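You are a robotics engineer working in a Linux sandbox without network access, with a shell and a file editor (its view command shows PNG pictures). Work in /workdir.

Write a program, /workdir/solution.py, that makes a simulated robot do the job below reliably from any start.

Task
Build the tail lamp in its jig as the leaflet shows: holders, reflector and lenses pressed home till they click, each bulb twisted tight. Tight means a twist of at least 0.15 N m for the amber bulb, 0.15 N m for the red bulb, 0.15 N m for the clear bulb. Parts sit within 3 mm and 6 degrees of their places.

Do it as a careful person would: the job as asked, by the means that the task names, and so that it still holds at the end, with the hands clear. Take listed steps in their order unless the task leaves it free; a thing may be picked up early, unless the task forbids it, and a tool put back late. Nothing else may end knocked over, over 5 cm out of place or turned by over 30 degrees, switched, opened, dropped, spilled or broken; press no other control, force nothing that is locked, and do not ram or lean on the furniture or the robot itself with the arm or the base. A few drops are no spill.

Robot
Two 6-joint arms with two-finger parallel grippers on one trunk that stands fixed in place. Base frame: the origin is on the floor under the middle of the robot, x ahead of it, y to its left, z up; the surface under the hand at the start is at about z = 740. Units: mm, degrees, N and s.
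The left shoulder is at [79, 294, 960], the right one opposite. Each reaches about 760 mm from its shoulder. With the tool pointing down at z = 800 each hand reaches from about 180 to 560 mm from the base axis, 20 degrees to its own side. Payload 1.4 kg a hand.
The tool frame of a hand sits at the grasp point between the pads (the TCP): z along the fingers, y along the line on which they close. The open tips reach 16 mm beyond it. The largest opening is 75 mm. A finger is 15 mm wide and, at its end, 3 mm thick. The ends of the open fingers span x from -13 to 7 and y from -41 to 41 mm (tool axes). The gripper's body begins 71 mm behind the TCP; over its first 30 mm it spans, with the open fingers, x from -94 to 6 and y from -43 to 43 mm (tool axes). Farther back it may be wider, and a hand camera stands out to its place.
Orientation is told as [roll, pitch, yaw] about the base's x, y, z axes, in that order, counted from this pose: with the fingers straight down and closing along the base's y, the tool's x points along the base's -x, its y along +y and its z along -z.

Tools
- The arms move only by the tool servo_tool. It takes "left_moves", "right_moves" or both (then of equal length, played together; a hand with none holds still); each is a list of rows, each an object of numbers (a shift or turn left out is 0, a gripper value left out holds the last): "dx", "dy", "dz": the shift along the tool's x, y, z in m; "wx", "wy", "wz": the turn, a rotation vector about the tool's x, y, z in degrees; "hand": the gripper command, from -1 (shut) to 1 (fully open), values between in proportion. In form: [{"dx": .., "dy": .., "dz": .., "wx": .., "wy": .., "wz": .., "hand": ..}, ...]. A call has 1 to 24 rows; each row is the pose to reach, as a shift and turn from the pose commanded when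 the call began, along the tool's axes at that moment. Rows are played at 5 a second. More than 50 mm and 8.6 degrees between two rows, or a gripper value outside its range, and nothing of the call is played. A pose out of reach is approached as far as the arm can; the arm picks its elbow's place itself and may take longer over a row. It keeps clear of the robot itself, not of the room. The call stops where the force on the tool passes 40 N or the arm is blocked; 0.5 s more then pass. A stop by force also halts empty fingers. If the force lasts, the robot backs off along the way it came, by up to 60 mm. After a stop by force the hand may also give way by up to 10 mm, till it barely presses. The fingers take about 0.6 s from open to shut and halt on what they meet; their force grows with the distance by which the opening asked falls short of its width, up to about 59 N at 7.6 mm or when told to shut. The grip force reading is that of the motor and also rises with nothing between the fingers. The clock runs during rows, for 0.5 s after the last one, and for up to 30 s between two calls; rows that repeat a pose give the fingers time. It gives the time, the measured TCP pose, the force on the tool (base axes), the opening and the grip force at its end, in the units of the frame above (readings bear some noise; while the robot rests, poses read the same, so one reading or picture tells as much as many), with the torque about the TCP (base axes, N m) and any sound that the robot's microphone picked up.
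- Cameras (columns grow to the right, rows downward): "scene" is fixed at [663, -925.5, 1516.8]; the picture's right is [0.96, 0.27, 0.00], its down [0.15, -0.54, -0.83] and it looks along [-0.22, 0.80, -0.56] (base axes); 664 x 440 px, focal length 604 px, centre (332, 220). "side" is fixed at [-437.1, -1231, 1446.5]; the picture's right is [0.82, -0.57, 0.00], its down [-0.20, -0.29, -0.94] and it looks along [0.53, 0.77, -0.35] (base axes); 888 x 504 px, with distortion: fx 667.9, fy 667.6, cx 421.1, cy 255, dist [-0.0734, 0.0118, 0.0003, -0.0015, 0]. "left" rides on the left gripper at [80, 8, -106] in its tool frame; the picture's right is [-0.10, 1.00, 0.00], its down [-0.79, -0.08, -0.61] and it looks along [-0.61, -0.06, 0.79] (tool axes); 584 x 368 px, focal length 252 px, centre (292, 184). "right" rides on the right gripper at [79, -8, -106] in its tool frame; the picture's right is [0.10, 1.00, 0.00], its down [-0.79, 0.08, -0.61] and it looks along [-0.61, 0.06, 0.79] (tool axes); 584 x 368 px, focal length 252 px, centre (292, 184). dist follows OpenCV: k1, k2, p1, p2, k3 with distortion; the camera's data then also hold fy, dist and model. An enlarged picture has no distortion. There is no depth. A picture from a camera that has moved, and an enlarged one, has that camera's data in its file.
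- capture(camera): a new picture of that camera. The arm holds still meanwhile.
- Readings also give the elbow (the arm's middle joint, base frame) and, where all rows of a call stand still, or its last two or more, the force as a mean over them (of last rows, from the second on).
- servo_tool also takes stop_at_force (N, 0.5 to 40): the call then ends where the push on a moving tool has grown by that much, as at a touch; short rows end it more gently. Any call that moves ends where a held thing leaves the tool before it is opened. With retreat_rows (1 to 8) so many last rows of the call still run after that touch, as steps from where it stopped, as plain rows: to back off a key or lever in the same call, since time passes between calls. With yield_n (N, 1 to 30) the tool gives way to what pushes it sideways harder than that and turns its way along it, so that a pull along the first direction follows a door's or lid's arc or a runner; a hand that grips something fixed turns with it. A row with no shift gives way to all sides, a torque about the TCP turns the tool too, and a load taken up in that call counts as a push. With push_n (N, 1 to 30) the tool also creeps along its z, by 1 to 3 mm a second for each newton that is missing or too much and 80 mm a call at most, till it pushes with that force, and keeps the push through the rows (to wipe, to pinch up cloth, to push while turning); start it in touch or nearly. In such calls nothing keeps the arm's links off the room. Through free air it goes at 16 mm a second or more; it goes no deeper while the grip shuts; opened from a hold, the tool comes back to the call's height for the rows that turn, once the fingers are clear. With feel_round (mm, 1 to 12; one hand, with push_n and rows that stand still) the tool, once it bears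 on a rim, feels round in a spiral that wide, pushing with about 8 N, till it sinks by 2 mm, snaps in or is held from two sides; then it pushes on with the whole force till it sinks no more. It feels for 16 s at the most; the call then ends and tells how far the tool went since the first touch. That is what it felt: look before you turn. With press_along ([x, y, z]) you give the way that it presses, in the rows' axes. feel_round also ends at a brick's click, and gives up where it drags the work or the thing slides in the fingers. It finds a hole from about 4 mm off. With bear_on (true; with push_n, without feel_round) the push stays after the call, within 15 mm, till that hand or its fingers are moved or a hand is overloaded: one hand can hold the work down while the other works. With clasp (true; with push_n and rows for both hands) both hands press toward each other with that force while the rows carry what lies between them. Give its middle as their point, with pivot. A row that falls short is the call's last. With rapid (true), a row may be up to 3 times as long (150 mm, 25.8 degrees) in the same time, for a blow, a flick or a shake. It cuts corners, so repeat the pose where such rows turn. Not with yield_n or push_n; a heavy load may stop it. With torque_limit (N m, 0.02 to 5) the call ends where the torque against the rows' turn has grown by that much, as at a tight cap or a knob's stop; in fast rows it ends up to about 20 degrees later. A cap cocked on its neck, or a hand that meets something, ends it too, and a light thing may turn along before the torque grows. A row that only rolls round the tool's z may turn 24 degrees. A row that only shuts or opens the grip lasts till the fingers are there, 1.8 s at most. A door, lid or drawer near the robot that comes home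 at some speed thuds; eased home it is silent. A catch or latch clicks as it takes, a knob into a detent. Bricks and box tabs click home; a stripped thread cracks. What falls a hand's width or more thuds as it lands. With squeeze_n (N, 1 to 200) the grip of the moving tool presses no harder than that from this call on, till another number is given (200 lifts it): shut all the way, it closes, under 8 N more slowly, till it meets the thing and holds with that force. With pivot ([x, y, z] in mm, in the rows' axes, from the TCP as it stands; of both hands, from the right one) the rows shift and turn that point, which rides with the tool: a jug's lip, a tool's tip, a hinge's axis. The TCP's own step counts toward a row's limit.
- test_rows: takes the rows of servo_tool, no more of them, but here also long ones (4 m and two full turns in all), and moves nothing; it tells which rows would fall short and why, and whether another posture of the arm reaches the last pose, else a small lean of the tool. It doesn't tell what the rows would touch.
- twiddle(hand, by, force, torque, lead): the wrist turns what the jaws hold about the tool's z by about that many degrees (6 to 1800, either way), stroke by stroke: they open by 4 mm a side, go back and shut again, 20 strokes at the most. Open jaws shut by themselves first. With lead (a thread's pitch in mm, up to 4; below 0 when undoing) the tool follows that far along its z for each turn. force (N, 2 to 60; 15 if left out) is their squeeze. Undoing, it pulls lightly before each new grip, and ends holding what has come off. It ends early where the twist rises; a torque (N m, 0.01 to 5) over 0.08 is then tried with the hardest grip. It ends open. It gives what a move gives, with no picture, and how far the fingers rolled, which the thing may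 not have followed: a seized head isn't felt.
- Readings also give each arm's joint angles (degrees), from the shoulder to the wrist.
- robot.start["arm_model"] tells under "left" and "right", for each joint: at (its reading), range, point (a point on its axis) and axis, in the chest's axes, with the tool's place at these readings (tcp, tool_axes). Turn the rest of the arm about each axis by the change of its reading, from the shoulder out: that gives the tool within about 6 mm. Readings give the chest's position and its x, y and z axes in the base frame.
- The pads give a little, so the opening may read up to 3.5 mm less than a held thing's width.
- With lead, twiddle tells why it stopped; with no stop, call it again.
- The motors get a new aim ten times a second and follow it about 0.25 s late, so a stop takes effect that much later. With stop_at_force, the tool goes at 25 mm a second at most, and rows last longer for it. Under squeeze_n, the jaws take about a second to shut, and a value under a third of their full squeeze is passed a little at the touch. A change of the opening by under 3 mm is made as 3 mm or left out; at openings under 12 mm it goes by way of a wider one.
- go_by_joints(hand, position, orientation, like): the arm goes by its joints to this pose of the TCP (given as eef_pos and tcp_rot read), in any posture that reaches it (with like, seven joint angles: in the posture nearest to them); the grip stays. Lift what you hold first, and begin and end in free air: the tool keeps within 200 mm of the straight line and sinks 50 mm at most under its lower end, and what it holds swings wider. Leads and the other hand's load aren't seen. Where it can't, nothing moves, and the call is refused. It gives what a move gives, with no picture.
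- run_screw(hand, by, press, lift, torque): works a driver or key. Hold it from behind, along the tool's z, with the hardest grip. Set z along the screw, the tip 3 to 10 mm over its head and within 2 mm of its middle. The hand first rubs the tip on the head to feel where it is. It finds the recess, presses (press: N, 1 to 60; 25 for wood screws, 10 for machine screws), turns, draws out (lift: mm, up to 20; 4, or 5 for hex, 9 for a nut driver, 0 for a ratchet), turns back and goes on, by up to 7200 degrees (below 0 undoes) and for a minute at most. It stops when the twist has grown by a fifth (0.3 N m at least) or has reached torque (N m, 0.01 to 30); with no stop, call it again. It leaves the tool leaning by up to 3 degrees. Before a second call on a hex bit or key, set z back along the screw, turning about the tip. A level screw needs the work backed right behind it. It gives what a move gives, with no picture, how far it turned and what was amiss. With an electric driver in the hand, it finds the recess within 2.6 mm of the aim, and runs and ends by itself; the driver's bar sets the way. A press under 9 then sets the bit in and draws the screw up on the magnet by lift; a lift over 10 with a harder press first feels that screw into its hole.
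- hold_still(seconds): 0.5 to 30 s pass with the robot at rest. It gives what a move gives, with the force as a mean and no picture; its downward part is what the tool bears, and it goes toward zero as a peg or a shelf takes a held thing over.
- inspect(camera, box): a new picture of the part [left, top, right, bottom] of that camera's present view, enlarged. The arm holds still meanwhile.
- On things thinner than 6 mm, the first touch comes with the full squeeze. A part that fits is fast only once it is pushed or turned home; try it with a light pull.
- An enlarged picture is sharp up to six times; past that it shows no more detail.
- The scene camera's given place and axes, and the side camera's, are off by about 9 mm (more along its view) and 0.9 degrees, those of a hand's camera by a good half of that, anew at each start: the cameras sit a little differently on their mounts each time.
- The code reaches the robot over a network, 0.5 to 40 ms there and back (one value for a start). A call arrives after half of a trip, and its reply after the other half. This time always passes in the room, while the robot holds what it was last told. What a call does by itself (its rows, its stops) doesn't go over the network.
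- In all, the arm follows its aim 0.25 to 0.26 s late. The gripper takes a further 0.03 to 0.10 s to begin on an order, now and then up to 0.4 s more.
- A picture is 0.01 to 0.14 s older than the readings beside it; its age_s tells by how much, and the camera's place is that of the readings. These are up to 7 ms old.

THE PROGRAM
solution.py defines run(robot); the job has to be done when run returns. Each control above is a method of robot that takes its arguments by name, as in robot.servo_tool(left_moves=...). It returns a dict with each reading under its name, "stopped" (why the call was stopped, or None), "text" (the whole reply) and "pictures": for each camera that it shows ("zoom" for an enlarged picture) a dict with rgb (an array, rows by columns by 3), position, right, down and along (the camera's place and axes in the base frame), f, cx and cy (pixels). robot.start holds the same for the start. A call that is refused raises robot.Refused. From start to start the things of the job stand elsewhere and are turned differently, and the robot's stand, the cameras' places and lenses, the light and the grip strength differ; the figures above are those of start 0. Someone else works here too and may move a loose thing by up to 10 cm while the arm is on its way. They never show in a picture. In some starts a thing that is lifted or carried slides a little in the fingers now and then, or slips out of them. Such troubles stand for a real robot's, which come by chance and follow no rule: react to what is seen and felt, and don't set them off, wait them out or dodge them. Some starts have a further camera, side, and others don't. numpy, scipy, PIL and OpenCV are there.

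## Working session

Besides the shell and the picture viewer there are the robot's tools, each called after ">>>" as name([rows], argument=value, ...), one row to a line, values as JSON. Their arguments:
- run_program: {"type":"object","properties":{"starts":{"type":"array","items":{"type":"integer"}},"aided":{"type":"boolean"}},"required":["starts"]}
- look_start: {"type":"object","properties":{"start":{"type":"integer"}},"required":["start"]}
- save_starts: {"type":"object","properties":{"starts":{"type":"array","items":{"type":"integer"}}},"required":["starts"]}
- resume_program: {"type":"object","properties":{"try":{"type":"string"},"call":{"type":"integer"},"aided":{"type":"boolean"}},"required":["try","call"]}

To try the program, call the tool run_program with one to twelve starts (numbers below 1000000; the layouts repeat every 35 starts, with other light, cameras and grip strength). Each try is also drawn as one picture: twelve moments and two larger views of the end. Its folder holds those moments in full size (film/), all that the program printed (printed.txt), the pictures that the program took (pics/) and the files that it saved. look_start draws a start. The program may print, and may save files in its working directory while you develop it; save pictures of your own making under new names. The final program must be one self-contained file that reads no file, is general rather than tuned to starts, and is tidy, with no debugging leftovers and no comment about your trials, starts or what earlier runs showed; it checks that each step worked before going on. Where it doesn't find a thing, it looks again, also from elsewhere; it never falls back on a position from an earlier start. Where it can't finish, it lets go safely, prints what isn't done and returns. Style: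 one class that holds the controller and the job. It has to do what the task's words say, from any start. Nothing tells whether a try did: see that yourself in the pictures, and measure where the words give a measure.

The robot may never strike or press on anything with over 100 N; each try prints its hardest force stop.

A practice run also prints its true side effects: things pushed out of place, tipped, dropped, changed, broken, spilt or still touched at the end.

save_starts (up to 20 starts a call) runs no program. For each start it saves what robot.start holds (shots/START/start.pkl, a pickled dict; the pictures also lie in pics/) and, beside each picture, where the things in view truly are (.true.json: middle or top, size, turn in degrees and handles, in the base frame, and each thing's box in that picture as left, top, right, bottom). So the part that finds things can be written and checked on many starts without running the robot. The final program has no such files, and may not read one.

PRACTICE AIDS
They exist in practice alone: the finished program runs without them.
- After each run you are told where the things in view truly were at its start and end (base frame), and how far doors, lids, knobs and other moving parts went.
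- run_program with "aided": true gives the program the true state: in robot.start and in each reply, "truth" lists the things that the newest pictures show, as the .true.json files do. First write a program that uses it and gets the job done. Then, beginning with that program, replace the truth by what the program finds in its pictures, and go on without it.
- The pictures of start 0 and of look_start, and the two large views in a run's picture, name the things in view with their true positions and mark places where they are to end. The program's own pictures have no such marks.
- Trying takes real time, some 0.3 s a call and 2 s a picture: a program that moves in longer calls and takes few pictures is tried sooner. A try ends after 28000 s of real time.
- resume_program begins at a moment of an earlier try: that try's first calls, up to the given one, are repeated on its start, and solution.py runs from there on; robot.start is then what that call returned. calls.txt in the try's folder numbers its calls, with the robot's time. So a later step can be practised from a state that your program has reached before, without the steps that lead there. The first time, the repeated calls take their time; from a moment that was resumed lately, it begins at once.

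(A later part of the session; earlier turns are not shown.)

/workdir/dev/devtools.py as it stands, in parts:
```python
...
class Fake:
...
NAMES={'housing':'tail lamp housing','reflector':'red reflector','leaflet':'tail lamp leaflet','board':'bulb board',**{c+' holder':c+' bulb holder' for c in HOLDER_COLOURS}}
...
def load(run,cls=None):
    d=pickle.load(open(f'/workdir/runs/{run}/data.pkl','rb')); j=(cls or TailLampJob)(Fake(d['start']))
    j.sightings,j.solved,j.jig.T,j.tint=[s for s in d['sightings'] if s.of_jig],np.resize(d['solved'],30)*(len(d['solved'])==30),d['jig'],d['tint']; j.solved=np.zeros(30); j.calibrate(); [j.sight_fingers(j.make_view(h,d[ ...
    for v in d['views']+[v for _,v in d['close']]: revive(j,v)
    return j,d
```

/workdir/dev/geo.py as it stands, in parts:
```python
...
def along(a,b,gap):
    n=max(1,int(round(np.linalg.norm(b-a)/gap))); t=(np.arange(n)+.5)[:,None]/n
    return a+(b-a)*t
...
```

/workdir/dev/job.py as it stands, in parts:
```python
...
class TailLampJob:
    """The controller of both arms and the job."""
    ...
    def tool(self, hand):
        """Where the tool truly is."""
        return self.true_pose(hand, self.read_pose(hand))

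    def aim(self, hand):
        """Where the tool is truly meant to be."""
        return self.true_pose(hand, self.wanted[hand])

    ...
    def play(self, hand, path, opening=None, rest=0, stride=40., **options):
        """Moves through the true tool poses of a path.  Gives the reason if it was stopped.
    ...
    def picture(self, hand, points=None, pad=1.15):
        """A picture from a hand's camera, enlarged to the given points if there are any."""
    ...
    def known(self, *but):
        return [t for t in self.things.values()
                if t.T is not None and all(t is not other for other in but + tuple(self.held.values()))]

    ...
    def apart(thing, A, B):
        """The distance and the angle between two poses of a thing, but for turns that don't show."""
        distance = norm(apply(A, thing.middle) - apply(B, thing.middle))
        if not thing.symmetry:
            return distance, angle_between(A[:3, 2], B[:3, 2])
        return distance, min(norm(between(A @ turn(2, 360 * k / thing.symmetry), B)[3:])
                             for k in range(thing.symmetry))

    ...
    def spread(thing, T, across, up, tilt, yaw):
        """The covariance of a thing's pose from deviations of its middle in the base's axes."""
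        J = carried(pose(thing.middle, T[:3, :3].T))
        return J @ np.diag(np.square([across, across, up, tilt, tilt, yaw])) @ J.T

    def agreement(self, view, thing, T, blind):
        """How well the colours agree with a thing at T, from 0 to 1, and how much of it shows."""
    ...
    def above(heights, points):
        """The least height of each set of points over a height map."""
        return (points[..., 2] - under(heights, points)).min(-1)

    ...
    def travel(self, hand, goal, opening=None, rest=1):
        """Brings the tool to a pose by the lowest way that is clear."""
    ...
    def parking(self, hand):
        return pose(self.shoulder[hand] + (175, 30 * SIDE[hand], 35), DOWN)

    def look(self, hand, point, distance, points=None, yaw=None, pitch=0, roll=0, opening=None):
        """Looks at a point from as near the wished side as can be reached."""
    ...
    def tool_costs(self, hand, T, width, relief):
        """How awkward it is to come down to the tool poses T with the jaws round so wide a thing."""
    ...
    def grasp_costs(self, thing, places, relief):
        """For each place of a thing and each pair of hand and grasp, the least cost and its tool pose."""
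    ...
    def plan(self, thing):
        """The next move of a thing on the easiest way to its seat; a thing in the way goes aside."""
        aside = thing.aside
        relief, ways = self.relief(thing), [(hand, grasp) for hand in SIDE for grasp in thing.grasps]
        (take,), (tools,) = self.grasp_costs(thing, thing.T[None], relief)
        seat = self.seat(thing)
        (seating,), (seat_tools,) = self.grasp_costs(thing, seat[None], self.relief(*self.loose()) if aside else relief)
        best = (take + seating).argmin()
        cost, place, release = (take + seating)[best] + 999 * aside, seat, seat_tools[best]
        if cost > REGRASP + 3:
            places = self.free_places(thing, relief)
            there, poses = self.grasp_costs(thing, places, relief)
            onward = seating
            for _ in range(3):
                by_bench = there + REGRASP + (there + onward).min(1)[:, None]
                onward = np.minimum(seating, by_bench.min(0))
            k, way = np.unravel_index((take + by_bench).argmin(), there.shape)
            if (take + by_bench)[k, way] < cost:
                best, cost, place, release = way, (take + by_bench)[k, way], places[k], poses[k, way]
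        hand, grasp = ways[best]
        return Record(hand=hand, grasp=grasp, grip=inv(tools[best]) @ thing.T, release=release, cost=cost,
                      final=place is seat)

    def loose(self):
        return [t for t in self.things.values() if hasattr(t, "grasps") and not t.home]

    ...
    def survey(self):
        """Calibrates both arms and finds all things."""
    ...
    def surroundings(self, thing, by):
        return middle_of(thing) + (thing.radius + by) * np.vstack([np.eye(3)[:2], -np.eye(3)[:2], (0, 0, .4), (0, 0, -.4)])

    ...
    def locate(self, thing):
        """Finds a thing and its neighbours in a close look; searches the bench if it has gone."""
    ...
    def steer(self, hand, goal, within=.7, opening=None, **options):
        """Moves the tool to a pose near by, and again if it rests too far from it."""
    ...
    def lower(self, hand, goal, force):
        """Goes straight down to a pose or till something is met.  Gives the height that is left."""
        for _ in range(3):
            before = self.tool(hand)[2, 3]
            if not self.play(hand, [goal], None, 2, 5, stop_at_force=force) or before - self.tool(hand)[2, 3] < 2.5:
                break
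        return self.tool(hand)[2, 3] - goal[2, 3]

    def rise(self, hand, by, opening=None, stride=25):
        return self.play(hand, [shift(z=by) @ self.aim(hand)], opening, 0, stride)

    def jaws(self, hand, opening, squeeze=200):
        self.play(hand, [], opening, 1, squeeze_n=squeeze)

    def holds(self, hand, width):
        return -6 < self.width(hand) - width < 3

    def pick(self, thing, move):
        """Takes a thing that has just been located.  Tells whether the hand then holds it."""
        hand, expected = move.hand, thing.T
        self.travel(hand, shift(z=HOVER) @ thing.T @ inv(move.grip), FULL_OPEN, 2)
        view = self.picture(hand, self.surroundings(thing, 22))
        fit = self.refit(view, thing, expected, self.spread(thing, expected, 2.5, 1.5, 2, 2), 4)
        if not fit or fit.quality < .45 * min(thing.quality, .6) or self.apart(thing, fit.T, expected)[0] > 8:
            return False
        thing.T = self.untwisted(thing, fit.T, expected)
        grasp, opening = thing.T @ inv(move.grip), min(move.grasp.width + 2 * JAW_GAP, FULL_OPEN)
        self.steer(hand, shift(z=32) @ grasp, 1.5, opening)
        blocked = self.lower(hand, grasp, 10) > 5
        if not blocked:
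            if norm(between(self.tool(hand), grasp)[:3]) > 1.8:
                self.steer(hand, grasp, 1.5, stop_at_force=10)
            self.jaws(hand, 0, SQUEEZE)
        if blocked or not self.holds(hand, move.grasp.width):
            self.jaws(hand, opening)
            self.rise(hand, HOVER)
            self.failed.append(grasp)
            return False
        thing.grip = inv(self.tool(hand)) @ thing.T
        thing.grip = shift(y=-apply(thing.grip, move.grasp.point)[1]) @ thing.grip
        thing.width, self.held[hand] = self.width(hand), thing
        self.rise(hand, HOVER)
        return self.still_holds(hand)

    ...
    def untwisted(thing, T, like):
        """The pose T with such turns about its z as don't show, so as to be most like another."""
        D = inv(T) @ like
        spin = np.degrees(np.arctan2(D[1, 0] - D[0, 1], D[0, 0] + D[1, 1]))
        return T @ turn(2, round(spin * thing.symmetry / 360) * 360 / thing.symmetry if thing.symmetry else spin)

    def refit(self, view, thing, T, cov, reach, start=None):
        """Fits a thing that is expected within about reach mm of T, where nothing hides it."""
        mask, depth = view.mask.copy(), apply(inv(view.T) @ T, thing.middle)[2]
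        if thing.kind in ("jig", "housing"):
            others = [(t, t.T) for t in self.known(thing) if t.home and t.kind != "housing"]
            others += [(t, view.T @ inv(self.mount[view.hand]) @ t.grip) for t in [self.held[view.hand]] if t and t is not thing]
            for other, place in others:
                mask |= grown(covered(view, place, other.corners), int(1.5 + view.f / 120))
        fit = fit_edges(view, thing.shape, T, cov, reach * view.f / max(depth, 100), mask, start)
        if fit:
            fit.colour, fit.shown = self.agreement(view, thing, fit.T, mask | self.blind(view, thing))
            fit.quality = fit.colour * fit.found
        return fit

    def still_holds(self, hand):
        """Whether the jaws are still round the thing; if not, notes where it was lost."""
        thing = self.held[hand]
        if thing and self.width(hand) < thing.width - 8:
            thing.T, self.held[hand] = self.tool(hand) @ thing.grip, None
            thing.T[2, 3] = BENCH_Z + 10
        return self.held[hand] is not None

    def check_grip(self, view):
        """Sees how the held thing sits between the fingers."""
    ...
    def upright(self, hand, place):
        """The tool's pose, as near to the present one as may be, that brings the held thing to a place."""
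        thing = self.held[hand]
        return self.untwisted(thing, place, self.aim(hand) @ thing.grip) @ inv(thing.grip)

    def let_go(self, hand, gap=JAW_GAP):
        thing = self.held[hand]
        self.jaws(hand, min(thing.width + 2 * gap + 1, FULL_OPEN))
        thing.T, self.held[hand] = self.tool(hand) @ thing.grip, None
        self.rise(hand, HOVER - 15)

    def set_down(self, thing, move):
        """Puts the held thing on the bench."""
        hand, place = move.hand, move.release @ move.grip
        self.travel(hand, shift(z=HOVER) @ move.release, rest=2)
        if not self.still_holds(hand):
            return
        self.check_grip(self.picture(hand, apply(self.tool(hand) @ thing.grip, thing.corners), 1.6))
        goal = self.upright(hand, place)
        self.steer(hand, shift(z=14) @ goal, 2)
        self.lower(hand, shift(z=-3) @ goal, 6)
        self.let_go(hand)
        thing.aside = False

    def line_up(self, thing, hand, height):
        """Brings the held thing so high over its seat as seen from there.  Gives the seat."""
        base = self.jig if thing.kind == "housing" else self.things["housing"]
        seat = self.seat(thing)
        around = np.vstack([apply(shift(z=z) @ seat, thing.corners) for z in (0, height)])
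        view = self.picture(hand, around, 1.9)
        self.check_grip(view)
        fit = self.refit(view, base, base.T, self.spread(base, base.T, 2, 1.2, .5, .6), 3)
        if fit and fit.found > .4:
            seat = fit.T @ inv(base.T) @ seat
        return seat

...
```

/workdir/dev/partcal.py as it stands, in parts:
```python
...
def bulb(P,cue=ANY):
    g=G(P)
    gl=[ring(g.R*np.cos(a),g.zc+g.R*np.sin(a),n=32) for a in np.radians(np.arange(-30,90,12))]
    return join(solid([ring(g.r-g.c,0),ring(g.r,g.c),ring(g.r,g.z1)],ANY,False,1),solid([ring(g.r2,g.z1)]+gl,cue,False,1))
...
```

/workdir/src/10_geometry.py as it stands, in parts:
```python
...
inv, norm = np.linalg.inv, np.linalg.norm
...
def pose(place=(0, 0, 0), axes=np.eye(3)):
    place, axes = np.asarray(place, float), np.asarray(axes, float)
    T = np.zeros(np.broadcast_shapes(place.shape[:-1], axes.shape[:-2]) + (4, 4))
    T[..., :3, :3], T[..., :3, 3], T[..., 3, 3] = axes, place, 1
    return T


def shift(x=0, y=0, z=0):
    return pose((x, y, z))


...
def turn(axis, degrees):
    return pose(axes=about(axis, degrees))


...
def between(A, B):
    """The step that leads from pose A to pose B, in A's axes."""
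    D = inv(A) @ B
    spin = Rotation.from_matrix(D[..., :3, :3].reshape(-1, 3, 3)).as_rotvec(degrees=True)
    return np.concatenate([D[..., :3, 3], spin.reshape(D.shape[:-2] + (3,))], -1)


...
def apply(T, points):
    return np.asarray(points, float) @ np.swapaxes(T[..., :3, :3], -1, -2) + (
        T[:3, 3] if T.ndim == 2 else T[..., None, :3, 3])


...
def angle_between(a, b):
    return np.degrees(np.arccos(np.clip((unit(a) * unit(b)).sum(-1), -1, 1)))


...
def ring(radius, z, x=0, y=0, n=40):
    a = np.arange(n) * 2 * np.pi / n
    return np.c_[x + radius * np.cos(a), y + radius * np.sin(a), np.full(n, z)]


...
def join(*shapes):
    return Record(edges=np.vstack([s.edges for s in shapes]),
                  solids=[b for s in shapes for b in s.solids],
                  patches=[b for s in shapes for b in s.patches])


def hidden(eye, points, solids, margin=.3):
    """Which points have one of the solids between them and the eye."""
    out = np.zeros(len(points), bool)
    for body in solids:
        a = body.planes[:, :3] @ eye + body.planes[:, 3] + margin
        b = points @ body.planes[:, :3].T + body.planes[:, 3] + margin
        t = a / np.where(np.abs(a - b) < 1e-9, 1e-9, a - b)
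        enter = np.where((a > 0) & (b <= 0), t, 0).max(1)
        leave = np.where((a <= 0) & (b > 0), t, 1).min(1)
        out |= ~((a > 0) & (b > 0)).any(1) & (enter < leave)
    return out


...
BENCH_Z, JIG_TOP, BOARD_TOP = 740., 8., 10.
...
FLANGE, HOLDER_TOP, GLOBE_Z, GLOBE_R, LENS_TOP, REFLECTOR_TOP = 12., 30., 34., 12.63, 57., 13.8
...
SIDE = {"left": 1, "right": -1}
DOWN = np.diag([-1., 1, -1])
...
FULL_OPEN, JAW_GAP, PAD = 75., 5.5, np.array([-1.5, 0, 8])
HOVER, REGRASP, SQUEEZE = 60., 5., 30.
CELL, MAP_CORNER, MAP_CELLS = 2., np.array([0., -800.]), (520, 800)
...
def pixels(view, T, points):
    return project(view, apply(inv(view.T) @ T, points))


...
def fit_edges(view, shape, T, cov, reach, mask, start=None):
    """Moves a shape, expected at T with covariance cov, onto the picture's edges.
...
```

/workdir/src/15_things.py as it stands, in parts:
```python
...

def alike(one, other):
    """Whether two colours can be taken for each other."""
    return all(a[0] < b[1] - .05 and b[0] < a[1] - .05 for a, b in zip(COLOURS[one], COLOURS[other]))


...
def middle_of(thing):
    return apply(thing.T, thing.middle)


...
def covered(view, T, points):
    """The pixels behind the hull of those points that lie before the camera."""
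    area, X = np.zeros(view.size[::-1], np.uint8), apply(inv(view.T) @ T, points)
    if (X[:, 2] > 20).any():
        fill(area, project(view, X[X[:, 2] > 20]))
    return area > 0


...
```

```bash
cd /workdir && grep -n -i -A14 "refit reflector" runs/019_start0/log.txt | tail -n 40 | cut -c1-230
```

```text
12-  #9 t303 r 3  at[ 597.2 -166.1  794.7] F[-4.2 -0.5 -0.5] w57.0 g0.1 
13-  #10 t304 r 3  at[ 593.  -167.5  790.6] F[ 2.6  0.2 -0.9] w57.0 g0.0 
14-  #11 t305 r 3  at[ 596.1 -166.7  794.2] F[ 1.4 -0.3  0.1] w57.0 g0.0 
15-  #12 t308 r 9 {'stop_at_force': 10} at[ 589.6 -167.8  758.4] F[-2.8  0.3  0.8] w57.0 g0.2 
16-  #13 t309 r 3 {'stop_at_force': 10} at[ 594.7 -166.2  760.9] F[-2.6 -0.8  0.6] w57.0 g0.0 
17-  #14 t310 r 1 {'squeeze_n': 30.0} at[ 597.2 -166.9  761.2] F[-4.5 -0.2  0.2] w45.1 g29.2 
18-  #15 t312 r 3  at[ 600.3 -166.2  823.3] F[-0.7  0.3 -0.4] w45.1 g28.6 
19-  #16 t314 r 11  at[449.4   1.5 821.4] F[ 0.6  0.5 -0.3] w45.1 g28.2 
20: refit reflector q0.55 found0.77 col0.72 n164 d[-0.1  1.1  1.3] rot[-0.3 -0.1  0.2] #17
21- refit housing q0.62 found0.64 col0.97 n385 d[-1.6  2.8 -1.5] rot[-0.3  0.5 -0. ] #17
22-  #18 t316 r 4  at[448.4   3.7 796.4] F[0.1 0.9 0.9] w45.1 g28.2 
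23: refit reflector q0.49 found0.65 col0.76 n164 d[ 0.1  0.1 -0.1] rot[-0.1 -0.1 -0.1] #19
24- refit housing q0.61 found0.65 col0.93 n324 d[-2.4  0.5 -0.9] rot[-0.6  1.2  1. ] #19
25-  #20 t317 r 3  at[450.    1.8 791.3] F[-0.5 -0.4 -0.3] w45.1 g28.5 
26-  #21 t318 r 4 {'stop_at_force': 8} at[449.3   2.3 789.6] F[-2.2 -0.7  0.9] w45.1 g28.0 stopped in row 3 (right hand): the force on the tool changed by as much as was asked; the commanded pose now lies on the row's line, as far
27-goal [449.3   1.7 785.6] left 4.035928801928094
28-  #23 t320 r 4  at[448.    2.7 786.6] F[-1.2 -2.6 19. ] w45.1 g29.0 
29-  #24 t321 r 2  at[448.    3.1 786.1] F[-3.8 -4.1 19.3] w45.1 g28.4 
30-  #25 t322 r 3  at[447.5   3.2 784. ] F[-3.7 -7.  28.4] w45.2 g29.3 
31-  #26 t323 r 3  at[446.5   3.2 779.9] F[-3.2 -6.4 28.5] w45.2 g28.3 
32-  #27 t324 r 4  at[448.8   2.5 789.7] F[-0.5 -0.6 -2.2] w45.1 g28.1 
33-False
34-  #28 t325 r 1 {'squeeze_n': 200} at[447.9   2.2 789.3] F[ 2.4  1.8 -0.7] w52.1 g0.0 
35-  #29 t326 r 2  at[451.3   4.  833.9] F[ 0.   0.4 -1.4] w52.1 g0.1 
36-  #30 t328 r 4  at[448.2   9.8 832.6] F[-3.4 -1.5 -0.1] w75.0 g0.0 
37: refit reflector q0.79 found0.83 col0.95 n227 d[-0.9 -1.6  3.8] rot[ 0.1  0.2 -0.5] #31
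38-peek reflector [ 1.2 -1.6  0.9 -0.5  1.3  0.5]
39- plan amber lens left lean0 cost0.1 final=True to[447.7 187.8 811.1]
40-  #32 t332 r 14  at[ 233.3 -328.8  996.7] F[0.6 0.2 0.5] w75.0 g0.0 
41-  #33 t334 l 9  at[367.9 360.3 868. ] F[-2.1 -0.7  0. ] w75.0 g0.0 
42- accept amber lens True q0.97 at[359.2 353.9 764.5] tilt1 err[-1.8  4.9 -3.5] ttilt0 #34
43- plan amber lens left lean0 cost0.3 final=True to[447.7 187.8 811.1]
44-  #35 t336 l 7  at[357.6 352.3 842.5] F[ 1.6  0.  -0.6] w75.0 g0.0 
45- refit amber lens q0.99 found0.99 col0.99 n294 d[ 2.5 -1.3  1.6] rot[-1.1 -0.2 -0.2] #36
46-  #37 t338 l 4  at[360.1 353.3 815.1] F[0.6 0.3 0.3] w67.1 g0.0 
47-  #38 t340 l 9 {'stop_at_force': 10} at[359.7 352.4 782.9] F[ 0.  -0.5  1.5] w67.1 g0.0 
48-  #39 t341 l 1 {'squeeze_n': 30.0} at[359.4 353.  782.6] F[-1.3  0.1  1.7] w55.4 g27.0 
49-  #40 t342 l 3  at[364.5 353.9 842.9] F[-0.2  0.2 -1.5] w55.4 g27.7 
50-  #41 t346 l 16  at[449.9 187.4 847.3] F[-0.6 -0.5  1.4] w55.4 g27.6 
51- refit amber lens q0.72 found0.86 col0.83 n198 d[-0.3 -0.2 -0. ] rot[ 1.5  0.6 -0. ] #42
```

```bash
cd /workdir && python3 - <<'EOF'
import re
p='src/60_handling.py'; s=open(p).read()

# refit with proper occlusion
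a=s.index('    def refit('); b=s.index('    def still_holds(')
s=s[:a]+'''    def refit(self, view, thing, T, cov, reach):
        """Fits a thing that is expected within about reach mm of T, by the edges that nothing hides."""
        points, eye, held = apply(T, thing.shape.edges[:, :3]), view.T[:3, 3], self.held[view.hand]
        others = [(t, t.T) for t in self.known(thing) if t.kind not in ("jig", "board", "leaflet")
                  and t.name not in getattr(thing, "members", ())
                  and norm(middle_of(t) - apply(T, thing.middle)) < t.radius + thing.radius + 50]
        if held and held is not thing:
            others.append((held, view.T @ inv(self.mount[view.hand]) @ held.grip))
        shows, covers = np.ones(len(points), bool), view.mask.copy()
        for other, place in others:
            if other.kind == "housing":
                shows &= ~hidden(apply(inv(place), eye), apply(inv(place), points), other.shape.solids, .5)
            else:
                shows &= ~hidden(apply(inv(place), eye), apply(inv(place), points), other.shape.solids, -1.5)
                covers |= covered(view, place, other.corners)
        shape = Record(edges=thing.shape.edges[shows], solids=thing.shape.solids)
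        depth = apply(inv(view.T) @ T, thing.middle)[2]
        fit = fit_edges(view, shape, T, cov, reach * view.f / max(depth, 100), view.mask)
        if fit:
            fit.colour, fit.shown = self.agreement(view, thing, fit.T, covers)
            fit.quality = fit.colour * fit.found
        return fit

'''+s[b:]
a=s.index('    def line_up(')
s=s[:a].rstrip()+'\n'
s=s.replace('''        thing.width, self.held[hand] = self.width(hand), thing
''','''        thing.width, thing.grasp, self.held[hand] = self.width(hand), move.grasp, thing
''')
s=s.replace('''        self.steer(hand, shift(z=14) @ goal, 2)
        self.lower(hand, shift(z=-3) @ goal, 6)
        self.let_go(hand)
        thing.aside = False
''','''        self.steer(hand, shift(z=14) @ goal, 2.5, stop_at_force=8)
        if self.lower(hand, shift(z=-3) @ goal, 6) > 10:
            self.taken.append(np.r_[apply(place, thing.middle)[:2], BENCH_Z])
            self.rise(hand, HOVER)
        elif self.still_holds(hand):
            self.let_go(hand)
            thing.aside = False
''')
s=s.replace('"""Puts the held thing on the bench."""','"""Puts the held thing on the bench; keeps it if something stands there."""')
open(p,'w').write(s)

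p='src/45_plan.py'; s=open(p).read()
s=s.replace('''        (take,), (tools,) = self.grasp_costs(thing, thing.T[None], relief)
''','''        (take,), (tools,) = self.grasp_costs(thing, thing.T[None], relief)
        if thing in self.held.values():
            take = np.array([0 if self.held[hand] is thing and grasp is thing.grasp else 999 for hand, grasp in ways])
''')
s=s.replace("if thing in self.held.values():","if self.holder_of(thing):")
s=s.replace('''    def loose(self):''','''    def holder_of(self, thing):
        """The hand that holds a thing, if any."""
        return next((hand for hand in SIDE if self.held[hand] is thing), None)

    def loose(self):''')
s=s.replace('''        hand, grasp = ways[best]
        return Record(hand=hand, grasp=grasp, grip=inv(tools[best]) @ thing.T, release=release, cost=cost,
                      final=place is seat)''','''        hand, grasp = ways[best]
        grip = inv(grasp.poses[0]) if self.holder_of(thing) else inv(tools[best]) @ thing.T
        return Record(hand=hand, grasp=grasp, grip=grip, release=release, cost=cost, final=place is seat)''')
open(p,'w').write(s)

p='src/10_geometry.py'; s=open(p).read()
s=s.replace('''def hidden(eye''','''def moved(shape, T):
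    """A shape's edges and solids in the axes in which it lies at T."""
    E, R = shape.edges.copy(), T[:3, :3]
    E[:, :3], E[:, 3:15] = apply(T, E[:, :3]), (E[:, 3:15].reshape(-1, 4, 3) @ R.T).reshape(-1, 12)
    solids = [Record(corners=apply(T, b.corners), planes=b.planes @ inv(T), colour=b.colour) for b in shape.solids]
    return Record(edges=E, solids=solids, patches=solids)


def hidden(eye''',1)
open(p,'w').write(s)
EOF
cat > src/70_seating.py <<'EOF'

    # ------------------------------------------------------------ seating the parts

    def lamp(self):
        """The jig with the housing and the holders that it bears by now, as one thing."""
        members = [t for t in self.things.values() if t.home and t.kind in ("housing", "holder")]
        shape = join(self.jig.shape, *(moved(t.shape, inv(self.jig.T) @ t.T) for t in members))
        return Record(**{**vars(self.jig), "shape": shape, "members": [t.name for t in members]})

    def lamp_shift(self, view):
        """By what motion the lamp lies off its known place, as seen in a view."""
        fit = self.refit(view, self.lamp(), self.jig.T, self.spread(self.jig, self.jig.T, 1.8, 1.2, .4, .5), 3)
        return fit.T @ inv(self.jig.T) if fit and fit.found > .45 else np.eye(4)

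    def line_up(self, thing, hand, height):
        """The tool's pose that seats the held thing, as seen from so high over its seat."""
        seat = self.seat(thing)
        view = self.picture(hand, np.vstack([apply(shift(z=z) @ seat, thing.corners) for z in (0, height)]), 2.2)
        self.check_grip(view)
        return self.upright(hand, self.lamp_shift(view) @ seat)

    def clicked(self):
        return any("snap" in line or "click" in line for line in self.heard)

    def press(self, hand, travel):
        """Presses straight down, harder and harder, till it clicks, and eases off again."""
        start, depth = self.aim(hand), 0
        for force in (14, 21, 28, 34):
            depth += np.clip((force - self.reading[hand + "_wrist_force"][2]) / 1.25, 2, 12)
            if self.play(hand, [shift(z=-depth) @ start], None, 1, 4) or self.clicked():
                break
        self.play(hand, [shift(z=-travel * self.clicked()) @ start], None, 1, 8)
        return self.clicked()

    def insert(self, thing, move):
        """Brings the held thing into its seat, presses it if it has to click, and lets go of it there."""
        hand, fit = move.hand, FITS[thing.kind]
        self.travel(hand, shift(z=fit.entry + 30) @ move.release, rest=2)
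        if not self.still_holds(hand):
            return False
        goal = self.line_up(thing, hand, fit.entry + 30)
        self.heard.clear()
        for spot in np.vstack([np.zeros((2, 3)), ring(1.2 * fit.play, 0, n=6)[[0, 3, 1, 4, 2, 5]]]):
            self.steer(hand, shift(z=fit.entry + 6) @ goal, 2, stop_at_force=15)
            if not self.still_holds(hand):
                return False
            goal = self.line_up(thing, hand, fit.entry + 6)
            self.steer(hand, shift(*spot[:2], fit.entry + 2) @ goal, fit.play / 2.4, stop_at_force=12)
            left = self.lower(hand, shift(*spot[:2], fit.catch - 5) @ goal, 8) + fit.catch - 5
            inside = left < (fit.entry + fit.catch) / 2
            if fit.clicks and left < fit.entry + 3 and not self.clicked():
                self.jaws(hand, 0, FIRM)
                self.press(hand, fit.catch)
            if not self.still_holds(hand):
                return False
            if inside or self.clicked():
                self.let_go(hand, fit.gap)
                return True
        self.rise(hand, HOVER)
        return False

    def inspect_seat(self, thing, hand):
        """Looks at a thing in its seat, from other sides if need be.  Gives its pose, if it is there."""
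        seat = self.seat(thing)
        whole = thing.kind == "housing"
        for yaw in (None, -60 * SIDE[hand], 40 * SIDE[hand]):
            points = apply(self.jig.T, self.jig.corners) if whole else apply(seat, 1.5 * thing.corners) + ring(35, 0, n=4)[:, None]
            view = self.look(hand, apply(seat, thing.middle), 250 if whole else 190, points.reshape(-1, 3), yaw, opening=FULL_OPEN)
            off = self.lamp_shift(view)
            fit = self.refit(view, thing, off @ seat, self.spread(thing, seat, 2, 3, 4, 3), 4)
            if fit and fit.found > .5:
                return self.untwisted(thing, inv(off) @ fit.T, seat)
        return None

    def overhead(self, thing, grasps, width, longest=0):
        """The easiest hand and tool pose over a seated thing, and how far it can turn clockwise from there."""
        relief, ways = self.relief(thing), []
        for hand in SIDE:
            for G in grasps:
                T = thing.T @ turn(2, -np.arange(0, 360, 15)) @ G
                cost = worst = self.tool_costs(hand, T, width, relief)
                for k in range(longest // 15 + 1):
                    worst = np.maximum(worst, np.roll(cost, -k))
                    if k >= 2 or not longest:
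                        ways.append((worst.min() + longest / (15 * k or 1), hand, T[worst.argmin()], 15 * k))
        return min(ways, key=lambda way: way[0])[1:]

    def push_home(self, thing):
        """Presses a thing that lies in its seat with the fingertips, till it clicks."""
        fit, top = FITS[thing.kind], thing.corners[:, 2].max()
        tips = [shift(z=top) @ turn(1, lean) @ pose(axes=DOWN) @ shift(-1, 0, -16) for lean in range(-24, 25, 8)]
        hand, T, _ = self.overhead(thing, tips, fit.tips - 2 * JAW_GAP)
        self.travel(hand, shift(z=35) @ T, fit.tips, 2)
        T = self.lamp_shift(self.picture(hand, self.surroundings(thing, 45))) @ T
        self.steer(hand, shift(z=6) @ T, 1.2)
        self.heard.clear()
        self.lower(hand, shift(z=-8) @ T, 8)
        self.press(hand, 0)
        self.rise(hand, HOVER - 15)
        return self.clicked()

    def tighten(self, bulb):
        """Twists a bulb that stands in its holder till the torque stops the hand.

        The hand bears on it meanwhile, which keeps the holder from turning along."""
        grasps = [g.poses[0] for g in bulb.grasps if abs(g.lean) <= 24]
        turned, width = 0, 2 * GLOBE_R
        while turned < 500:
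            hand, T, stroke = self.overhead(bulb, grasps, width, 165)
            self.travel(hand, shift(z=38) @ T, width + 2 * JAW_GAP + 10, 2)
            view = self.picture(hand, self.surroundings(bulb, 25))
            expected = self.lamp_shift(view) @ bulb.T
            fit = self.refit(view, bulb, expected, self.spread(bulb, bulb.T, 1.2, 1.5, 2, 1), 3)
            globe = apply(fit.T if fit and fit.found > .45 else expected, (0, 0, GLOBE_Z))
            T = shift(*(globe - apply(bulb.T, (0, 0, GLOBE_Z)))) @ T
            self.steer(hand, shift(z=24) @ T, 1.5)
            self.lower(hand, T, 10)
            self.steer(hand, T, 1.3, stop_at_force=10)
            self.jaws(hand, 0, FIRM)
            gripped, stopped = self.holds(hand, width), None
            if gripped:
                T = shift(z=-BEARING / STIFFNESS) @ self.tool(hand)
                self.play(hand, [T], None, 1, 4)
                path = shift(*globe) @ turn(2, -np.linspace(0, stroke, stroke // 5 + 1)[1:]) @ shift(*-globe) @ T
                stopped = self.play(hand, path, None, 1, torque_limit=TORQUE)
                self.play(hand, [shift(z=0 if stopped else BEARING / STIFFNESS - 2) @ self.aim(hand)], None, 1, 6)
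            self.jaws(hand, width + 2 * JAW_GAP)
            self.rise(hand, HOVER - 15)
            if not gripped or stopped and "torque" in stopped:
                return gripped
            turned += stroke
        return False
EOF
cat > src/80_job.py <<'EOF'

    # ------------------------------------------------------------ the job

    def fetch(self, thing):
        """Gets a thing into a grasp that can seat it and gives that move.  A thing in the way only goes aside."""
        aside = thing.aside
        for _ in range(10):
            if not self.holder_of(thing):
                if aside and not thing.aside or not self.locate(thing):
                    break
                move = self.plan(thing)
                if move.cost > HOPELESS or not self.pick(thing, move):
                    continue
            else:
                move = self.plan(thing)
            if move.final:
                return move
            self.set_down(thing, move)
        return None

    def on_jig(self, thing):
        corners = apply(inv(self.jig.T) @ thing.T, thing.corners)
        return (np.abs(corners[:, :2]) < self.jig.corners.max(0)[:2]).all(1).any()

    def clear_jig(self):
        """Moves aside what lies on the jig.  Tells whether it is then bare."""
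        for _ in range(12):
            there = [t for t in self.loose() if t.T is not None and t.kind != "housing" and self.on_jig(t)]
            if not there:
                return True
            thing = max(there, key=lambda t: apply(t.T, t.corners)[:, 2].max())
            thing.aside = True
            self.fetch(thing)
        return False

    def install(self, thing):
        """Fetches, seats and fastens one part, and sees that it sits."""
        for _ in range(4):
            move = self.fetch(thing)
            if not move or not self.insert(thing, move):
                continue
            fast, T = self.clicked(), self.inspect_seat(thing, move.hand)
            thing.T = self.seat(thing) if T is None else T
            if T is None and not fast:
                continue
            if thing.kind == "housing":
                distance, angle = self.apart(thing, T, self.seat(thing))
                fast = distance < 3 and angle < 2.5
            elif thing.kind == "bulb":
                fast = self.tighten(thing)
            elif not fast:
                fast = self.push_home(thing)
            if fast:
                thing.T, thing.home = thing.T if thing.kind == "housing" else self.seat(thing), True
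                return True
        return False

    def withdraw(self):
        """Lays down what is still held and takes both hands clear."""
        for hand in SIDE:
            for _ in range(3):
                if self.held[hand]:
                    self.held[hand].aside = True
                    self.set_down(self.held[hand], self.plan(self.held[hand]))
        for hand in SIDE:
            self.travel(hand, self.parking(hand))

    def run(self):
        parts = sorted(self.loose(), key=lambda thing: list(FITS).index(thing.kind))
        self.survey()
        if self.clear_jig():
            for thing in parts:
                if not self.install(thing):
                    break
        self.withdraw()
        undone = [thing.name for thing in parts if not thing.home]
        print("Not done: " + ", ".join(undone) if undone else "The tail lamp is built.")
EOF
python3 - <<'EOF'
p='/workdir/src/15_things.py'; s=open(p).read()
s=s.replace('''def alike(''','''# How the parts go in, in the leaflet's order: the heights over its seat at which a part clears the rim and at
# which it catches, its play to the sides, the gap for the opening jaws and the opening for a push from above.
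FITS = {"housing": Record(entry=11, catch=0, play=3.6, gap=JAW_GAP, clicks=False),
        "holder": Record(entry=12, catch=6, play=3.2, gap=2.6, clicks=True, tips=18),
        "bulb": Record(entry=12, catch=-1, play=3.2, gap=JAW_GAP, clicks=False),
        "reflector": Record(entry=4, catch=1, play=2, gap=3, clicks=True, tips=10),
        "lens": Record(entry=6, catch=1, play=2, gap=3, clicks=True, tips=25)}


def alike(''',1)
open(p,'w').write(s)
p='/workdir/src/10_geometry.py'; s=open(p).read()
s=s.replace("HOVER, REGRASP, SQUEEZE = 60., 5., 30.","HOVER, REGRASP, HOPELESS = 60., 5., 80.\nSQUEEZE, FIRM, BEARING, STIFFNESS, TORQUE = 30., 50., 18., 1.2, .18")
open(p,'w').write(s)
EOF
cat > dev/harness.py <<'EOF'
from devtools import *
import os,traceback
LOG=open('log.txt','a',buffering=1)
def say(*a,show=False):
    print(*a,file=LOG)
    if show: print(*a)
class Dev(TailLampJob):
    truth={}; npic=0; ncall=0
    def call(s,name,**kw):
        r=super().call(name,**kw); s.ncall+=1
        for t in r.get('truth') or []: s.truth[t['name']]=t
        if 'clock' in r and name not in('capture','inspect'):
            h='left' if 'left_moves' in kw or kw.get('hand')=='left' else 'right'
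            o=' '.join(f'{k[:4]}{v}' for k,v in kw.items() if not k.endswith('_moves')); n=len(kw.get(h+'_moves',[]))
            extra=[l.replace('the force on the tool changed by as much as was asked; the commanded pose now lies on the row\'s line, as far','FORCE..')[:150] for l in r['text'].splitlines() if not l.startswith(('clock','left_','right_','chest','truth','left joints','right joints'))]
            extra=[l.split('..')[0] for l in extra]
            say(f"  #{s.ncall} t{r['clock']:.0f} {h[0]}{name if name!='servo_tool' else n} {o} at{s.tool(h)[:3,3]} F{np.array(r[h+'_wrist_force'])} M{r[h+'_moment'][2]} w{r[h+'_width']} g{r[h+'_grip_force']:.0f}",' | '.join(extra)[:400])
        return r
    def refit(s,view,thing,T,cov,reach):
        f=super().refit(view,thing,T,cov,reach); tr=s.truth.get(NAMES.get(thing.name,thing.name))
        say(f' refit {thing.name}',None if not f else f"q{f.quality:.2f} found{f.found:.2f} col{f.colour:.2f} n{f.count} d{(apply(f.T,thing.middle)-apply(T,thing.middle))} rot{between(T,f.T)[3:]}",f'#{s.ncall}',f"true{tr['centre']} tilt{tr['tilt']} mine{apply(f.T,thing.middle)}" if tr and f else '')
        if f:
            view.items=getattr(view,'items',[])+[(Record(edges=f.points),f.T,f.hits)]; os.makedirs('ov',exist_ok=True); cv2.imwrite(f'ov/{s.ncall:03d}.png',dots(view,view.items))
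        return f
    def accept(s,thing,fit,least):
        ok=TailLampJob.accept(thing,fit,least); t=s.truth.get(NAMES.get(thing.name,thing.name))
        say(f' accept {thing.name} {ok}',None if not fit else f"q{fit.quality:.2f} at{apply(fit.T,thing.middle)} tilt{angle_between(fit.T[:3,2],(0,0,1)):.0f}", '' if not(t and fit) else f"err{apply(fit.T,thing.middle)-t['centre']} ttilt{t['tilt']}",f'#{s.ncall}')
        return ok
    def plan(s,thing):
        m=super().plan(thing); say(f" plan {thing.name} {m.hand} lean{m.grasp.lean} cost{m.cost:.1f} final={m.final} to{m.release[:3,3]}"); return m
    def save(s,name='state.pkl'):
        pickle.dump({k:v for k,v in s.__dict__.items() if k not in('robot','reading')}|{'start':s.robot.start},open(name,'wb'))
    def restore(s,path):
        d=pickle.load(open(path,'rb')); st=d.pop('start'); fresh=s.things; s.__dict__.update(d); s.reading=s.robot.start
        for n,t in s.things.items():
            for k in ('shape','rests','grasps','corners'):
                if hasattr(fresh[n],k): setattr(t,k,getattr(fresh[n],k))
        real=s.robot
        class R:
            start=st
            def __getattr__(_,n): return getattr(real,n)
        s.robot=R()
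    def install(s,thing):
        os.makedirs('st',exist_ok=True); s.save(f'st/{s.ncall}.pkl'); return super().install(thing)
def traced(name):
    f=getattr(Dev,name)
    def g(s,*a,**k):
        lab=next((x.name for x in a if hasattr(x,'name')),''); r=f(s,*a,**k)
        v=r if isinstance(r,(bool,np.bool_,type(None))) else between(s.seat(a[0]),r) if name=='inspect_seat' else (r[0],r[2],angle_between(r[1][:3,2],(0,0,-1)).round()) if name=='overhead' else 'ok'
        say(f'= {name} {lab} -> {v} #{s.ncall} t{s.reading["clock"]:.0f}'); return r
    setattr(Dev,name,g)
for n in 'survey pick set_down insert inspect_seat push_home tighten install clear_jig locate search overhead'.split(): traced(n)
def dots(view,items):
    im=view.rgb[...,::-1].copy()
    for sh,T,hits in items:
        for p,h in zip(pixels(view,T,sh.edges).round().astype(int),hits):
            if 0<=p[1]<im.shape[0] and 0<=p[0]<im.shape[1]: im[p[1],p[0]]=(0,255,0) if h else (255,0,255)
    return im
def resumed(robot,path):
    d=pickle.load(open(path,'rb')); j=Dev(Fake(d['start'])); j.robot=robot; j.restore(path); return j
EOF
cat > solution.py <<'EOF'
import sys
sys.path.insert(0,'/workdir/dev')
from harness import *
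def run(robot):
    Dev(robot).run()
EOF
cp solution.py dev/full.py; python3 dev/build.py && python3 -c "
import sys; sys.path.insert(0,'dev'); import job; print(len(open('dev/job.py').read().splitlines()))"
```

```text
1575
```

>>> run_program(starts=[0], aided=true)

```text
start 0: the program ran to its end; ended at 530 s after 419 calls; force stops 1, the hardest at 40 N; side effects: tl stop holder is still touched; picture: runs/020_start0/film.png
truly, at the start (base frame, mm): tail lamp housing middle [278.0, 122.0, 752.0], turned 90.0 degrees; green bulb holder middle [217.0, 132.0, 755.0], turned 96.0 degrees; blue bulb holder middle [359.0, 9.0, 756.0], turned 94.0 degrees; yellow bulb holder middle [436.0, 128.0, 763.0], turned -170.0 degrees; amber bulb middle [259.0, -201.0, 751.0], turned 123.0 degrees; red bulb middle [419.0, 75.0, 759.0], turned 36.0 degrees; clear bulb middle [482.0, -176.0, 761.0], turned -83.0 degrees; red reflector middle [598.0, -161.0, 747.0], turned -116.0 degrees; amber lens middle [361.0, 349.0, 768.0], turned -20.0 degrees; red lens middle [552.0, 135.0, 768.0], turned 80.0 degrees; clear lens middle [543.0, 332.0, 768.0], turned -153.0 degrees; bulb board middle [406.0, -224.0, 751.0], turned -89.0 degrees; tail lamp leaflet middle [730.0, 116.0, 873.0], turned -97.0 degrees; orange lead middle [277.0, -455.0, 743.0]; white lead middle [366.0, -455.0, 743.0]; green lead middle [454.0, -455.0, 743.0]
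truly, at the end (base frame, mm): tail lamp housing middle [448.0, 100.0, 760.0], turned -90.0 degrees; green bulb holder middle [448.0, 186.0, 769.0], turned 40.0 degrees; blue bulb holder middle [245.0, -329.0, 969.0], turned 52.0 degrees; yellow bulb holder middle [364.0, -36.0, 755.0], turned -164.0 degrees; amber bulb middle [259.0, -201.0, 751.0], turned 123.0 degrees; red bulb middle [445.0, 410.0, 751.0], turned -15.0 degrees; clear bulb middle [482.0, -176.0, 761.0], turned -83.0 degrees; red reflector middle [598.0, -161.0, 747.0], turned -116.0 degrees; amber lens middle [361.0, 349.0, 768.0], turned -20.0 degrees; red lens middle [552.0, 135.0, 768.0], turned 80.0 degrees; clear lens middle [543.0, 332.0, 768.0], turned -153.0 degrees; orange lead middle [277.0, -455.0, 743.0]; white lead middle [366.0, -455.0, 743.0]; bulb board middle [406.0, -224.0, 751.0], turned -89.0 degrees; orange plug middle [256.0, -553.0, 747.0], turned -180.0 degrees; orange plug middle [298.0, -553.0, 747.0], turned -180.0 degrees
Not done: blue holder, yellow holder, amber bulb, red bulb, clear bulb, reflector, amber lens, red lens, clear lens
```

```bash
cd /workdir && grep -v '^  #' runs/020_start0/log.txt | cut -c1-200 | sed -n '14,110p'
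```

```text
 plan yellow holder left lean0 cost5.0 final=False to[323.5 -79.2 775. ]
 accept yellow holder True q0.76 at[432.6 130.  764. ] tilt1 err[-3.4  2.   1. ] ttilt0 #45
 accept red bulb True q0.68 at[415.1  75.8 756.9] tilt81 err[-3.9  0.8 -2.1] ttilt81 #45
= locate yellow holder -> True #45 t82
 plan yellow holder left lean0 cost5.0 final=False to[323.5 -79.2 775. ]
 refit yellow holder q0.92 found0.97 col0.95 n322 d[ 2.7 -1.8 -0. ] rot[-0.1  0.3  0.2] #47 true[436.0, 128.0, 763.0] tilt0 mine[435.3 128.2 763.9]
= pick yellow holder -> True #51 t91
 refit yellow holder q0.69 found0.71 col0.96 n228 d[ 1.3 -0.4 -1.5] rot[ 0.7 -0.1 -0.1] #53 true[332.0, -77.0, 814.0] tilt1 mine[327.1 -78.8 816.8]
= set_down yellow holder -> None #58 t102
 plan red bulb left lean78 cost8.7 final=False to[438.8 426.4 760.4]
 accept red bulb True q0.92 at[417.   71.9 759.5] tilt81 err[-2.  -3.1  0.5] ttilt81 #60
= locate red bulb -> True #60 t105
 plan red bulb left lean78 cost8.7 final=False to[438.8 426.4 760.4]
 refit red bulb q0.93 found0.99 col0.94 n158 d[0.7 2.6 0.6] rot[-0.3 -0.1  0. ] #62 true[419.0, 75.0, 759.0] tilt81 mine[417.8  74.5 760.1]
= pick red bulb -> True #66 t114
 refit red bulb q0.89 found0.94 col0.94 n120 d[-0.7  0.2 -0.5] rot[ 0.8 -1.2 -0.2] #68 true[444.0, 414.0, 811.0] tilt81 mine[443.2 418.1 809.9]
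= set_down red bulb -> None #73 t126
= clear_jig  -> True #73 t126
 plan housing left lean12 cost4.1 final=True to[447.4 101.  767.1]
 accept housing True q0.73 at[275.6 123.  753.1] tilt1 err[-2.4  1.   1.1] ttilt0 #75
 accept green holder True q0.67 at[214.4 132.7 755.1] tilt177 err[-2.6  0.7  0.1] ttilt0 #75
= locate housing -> True #75 t130
 plan housing left lean12 cost3.9 final=True to[447.2 131.  767.1]
 refit housing q0.75 found0.89 col0.85 n757 d[-1.3 -2.4 -0.4] rot[-0.5  0.3 -0.2] #77 true[278.0, 122.0, 752.0] tilt0 mine[274.2 120.6 752.7]
= pick housing -> True #81 t140
 refit housing q0.73 found0.89 col0.82 n554 d[ 0.4  1.1 -0.6] rot[-0.1  0.5  0.2] #84 true[446.0, 103.0, 800.0] tilt1 mine[446.3 103.1 799.3]
 refit jig q0.08 found0.72 col0.11 n127 d[ 2.  -0.7 -1.1] rot[-0.   0.1  0.1] #84 
 refit housing q0.75 found0.89 col0.84 n554 d[-0.  -0.   0.1] rot[-0.1 -0.1  0. ] #86 true[449.0, 100.0, 776.0] tilt0 mine[449.7 100.4 775.4]
 refit jig q0.13 found0.96 col0.13 n128 d[ 1.7 -0.7 -1.2] rot[0.2 0.1 0. ] #86 
= insert housing -> True #91 t155
 refit jig q0.19 found0.89 col0.22 n544 d[-0.8 -1.2 -0. ] rot[-0.1 -0.  -0.3] #93 
 refit housing q0.68 found0.83 col0.82 n905 d[-0.2 -0.2  0.6] rot[ 0.  -0.   0.3] #93 true[449.0, 100.0, 760.0] tilt0 mine[446.4  99.4 760.1]
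= inspect_seat housing -> [ 0.2 -0.2  0.6  0.  -0.   0.3] #93 t160
= install housing -> True #93 t160
 plan green holder right lean-120 cost91.2 final=False to[266.    1.5 760.7]
 accept green holder True q0.85 at[214.7 132.7 755.8] tilt1 err[-2.3  0.7  0.8] ttilt0 #96
= locate green holder -> True #96 t168
 plan green holder left lean12 cost0.8 final=True to[446.4 186.4 789.4]
 refit green holder q0.86 found0.97 col0.89 n306 d[-1.8 -1.3 -0.5] rot[-0.2 -1.8 -0.4] #99 true[217.0, 132.0, 755.0] tilt0 mine[212.9 131.4 755.4]
= pick green holder -> True #103 t181
 refit green holder q0.79 found0.96 col0.82 n200 d[-0.4 -0.1  1.2] rot[-0.1 -0.  -0. ] #105 true[449.0, 187.0, 811.0] tilt1 mine[446.6 187.6 811.2]
 refit jig q0.47 found0.90 col0.52 n544 d[-0.3 -0.8 -0.6] rot[ 0.1 -0.5 -0.3] #105 
 refit green holder q0.75 found0.98 col0.77 n200 d[0. 0. 0.] rot[ 0.2  0.2 -0. ] #107 true[448.0, 186.0, 785.0] tilt1 mine[446.  186.8 784.8]
 refit jig q0.57 found0.90 col0.63 n450 d[-0.1 -0.2 -0.6] rot[ 0.1 -0.4 -0.1] #107 
= insert green holder -> True #116 t197
 refit jig q0.50 found0.82 col0.61 n1055 d[ 0.7  0.7 -1.5] rot[-0.3 -0.1  0. ] #118 
 refit green holder q0.61 found0.91 col0.67 n251 d[-0.3  0.5  1.7] rot[1.6 0.3 0.5] #118 true[449.0, 187.0, 769.0] tilt0 mine[446.8 187.9 768.8]
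= inspect_seat green holder -> [-0.6  0.1  1.7  1.6  0.3 -0. ] #118 t200
= install green holder -> True #118 t200
 plan blue holder right lean42 cost6.9 final=True to[442.8 125.6 787.7]
 accept blue holder True q0.82 at[357.1   8.4 756.4] tilt92 err[-1.9 -0.6  0.4] ttilt90 #121
= locate blue holder -> True #121 t207
 plan blue holder right lean42 cost7.2 final=True to[442.8 125.6 787.7]
 refit blue holder q0.67 found0.99 col0.68 n320 d[-0.8  1.5 -0.2] rot[-0.4 -2.  -0.1] #123 true[359.0, 9.0, 756.0] tilt90 mine[356.3   9.9 756.2]
= pick blue holder -> True #128 t218
 refit blue holder None #131 
 refit jig q0.68 found0.82 col0.83 n1038 d[-0.6  0.5 -0.9] rot[0.1 0.1 0.1] #131 
 refit blue holder None #136 
 refit jig None #136 
 refit blue holder None #146 
 refit jig None #146 
 refit blue holder None #162 
 refit jig None #162 
 refit blue holder None #178 
 refit jig None #178 
 refit blue holder None #194 
 refit jig None #194 
 refit blue holder None #210 
 refit jig None #210 
 refit blue holder None #220 
 refit jig None #220 
 refit blue holder None #230 
 refit jig None #230 
= insert blue holder -> False #236 t311
 plan blue holder right lean42 cost2.4 final=True to[442.8 125.6 787.7]
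 refit blue holder q0.60 found0.70 col0.85 n203 d[-2.8  0.8 15.1] rot[-2.5  1.9  0.4] #239 true[412.0, 91.0, 777.0] tilt33 mine[413.8  89.2 790.3]
 refit jig q0.56 found0.74 col0.76 n1229 d[ 1.3 -3.   1.2] rot[-1.4  0.1 -0.5] #239 
 refit blue holder q0.63 found0.70 col0.90 n181 d[-0.2 -0.   0.8] rot[-0.6  0.6  0.2] #241 true[413.0, 94.0, 778.0] tilt33 mine[414.9  92.3 791.5]
 refit jig q0.19 found0.24 col0.80 n778 d[-0.2 -1.6  4.5] rot[-0.1  0.1  0.5] #241 
 refit blue holder q0.64 found0.70 col0.90 n179 d[ 0. -0. -0.] rot[-0.2 -0.1  0. ] #245 true[413.0, 95.0, 778.0] tilt33 mine[415.1  93.6 791.4]
 refit jig q0.18 found0.23 col0.76 n780 d[ 0.6 -1.   2.9] rot[-0.2  0.1  0.5] #245 
 refit blue holder q0.62 found0.69 col0.91 n181 d[ 0.  0. -0.] rot[0.2 0.1 0.2] #249 true[413.0, 95.0, 777.0] tilt34 mine[414.7  94.3 790.9]
 refit jig q0.19 found0.25 col0.76 n785 d[ 0.2 -1.   2.6] rot[-0.3  0.   0.4] #249 
 refit blue holder q0.62 found0.68 col0.91 n184 d[-0.  -0.  -0.1] rot[-0.2  0.   0.2] #253 true[413.0, 95.0, 777.0] tilt34 mine[415.2  94.8 790.7]
 refit jig q0.19 found0.25 col0.76 n771 d[ 0.6 -1.3  2.3] rot[-0.1 -0.   0.5] #253 
 refit blue holder q0.64 found0.70 col0.91 n182 d[0. 0. 0.] rot[ 0.2 -0.1  0.3] #257 true[413.0, 95.0, 777.0] tilt34 mine[415.2  95.3 790.7]
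 refit jig q0.19 found0.26 col0.74 n785 d[ 0.6 -1.1  2.4] rot[-0.  -0.   0.6] #257 
 refit blue holder q0.63 found0.69 col0.90 n183 d[-0.  -0.1  0. ] rot[-0.1 -0.1  0.1] #261 true[413.0, 96.0, 778.0] tilt34 mine[415.4  95.3 790.7]
 refit jig q0.20 found0.28 col0.73 n766 d[ 0.7 -1.2  2.5] rot[-0.1 -0.1  0.5] #261 
 refit blue holder q0.63 found0.69 col0.90 n186 d[ 0.1  0.  -0.2] rot[0.1 0.1 0.2] #265 true[414.0, 96.0, 778.0] tilt34 mine[415.8  95.6 791.1]
 refit jig q0.19 found0.27 col0.72 n766 d[ 0.5 -1.2  2.6] rot[-0.2 -0.2  0.5] #265 
 refit blue holder q0.64 found0.71 col0.90 n187 d[-0. -0. -0.] rot[-0.2  0.   0.3] #269 true[413.0, 96.0, 778.0] tilt34 mine[415.4  95.4 790.7]
 refit jig q0.20 found0.28 col0.72 n774 d[ 0.5 -1.3  2.8] rot[-0.  -0.3  0.5] #269 
= insert blue holder -> False #272 t359
 plan blue holder right lean42 cost2.4 final=True to[442.8 125.6 787.7]
 refit blue holder q0.55 found0.66 col0.84 n176 d[ 0.2 -0.1 -1.3] rot[ 0.  -0.6  0. ] #274 true[445.0, 127.0, 812.0] tilt34 mine[446.7 124.4 823.7]
 refit jig q0.22 found0.34 col0.66 n596 d[ 0.8 -0.9  3. ] rot[-0.3 -0.3  0.3] #274 
```

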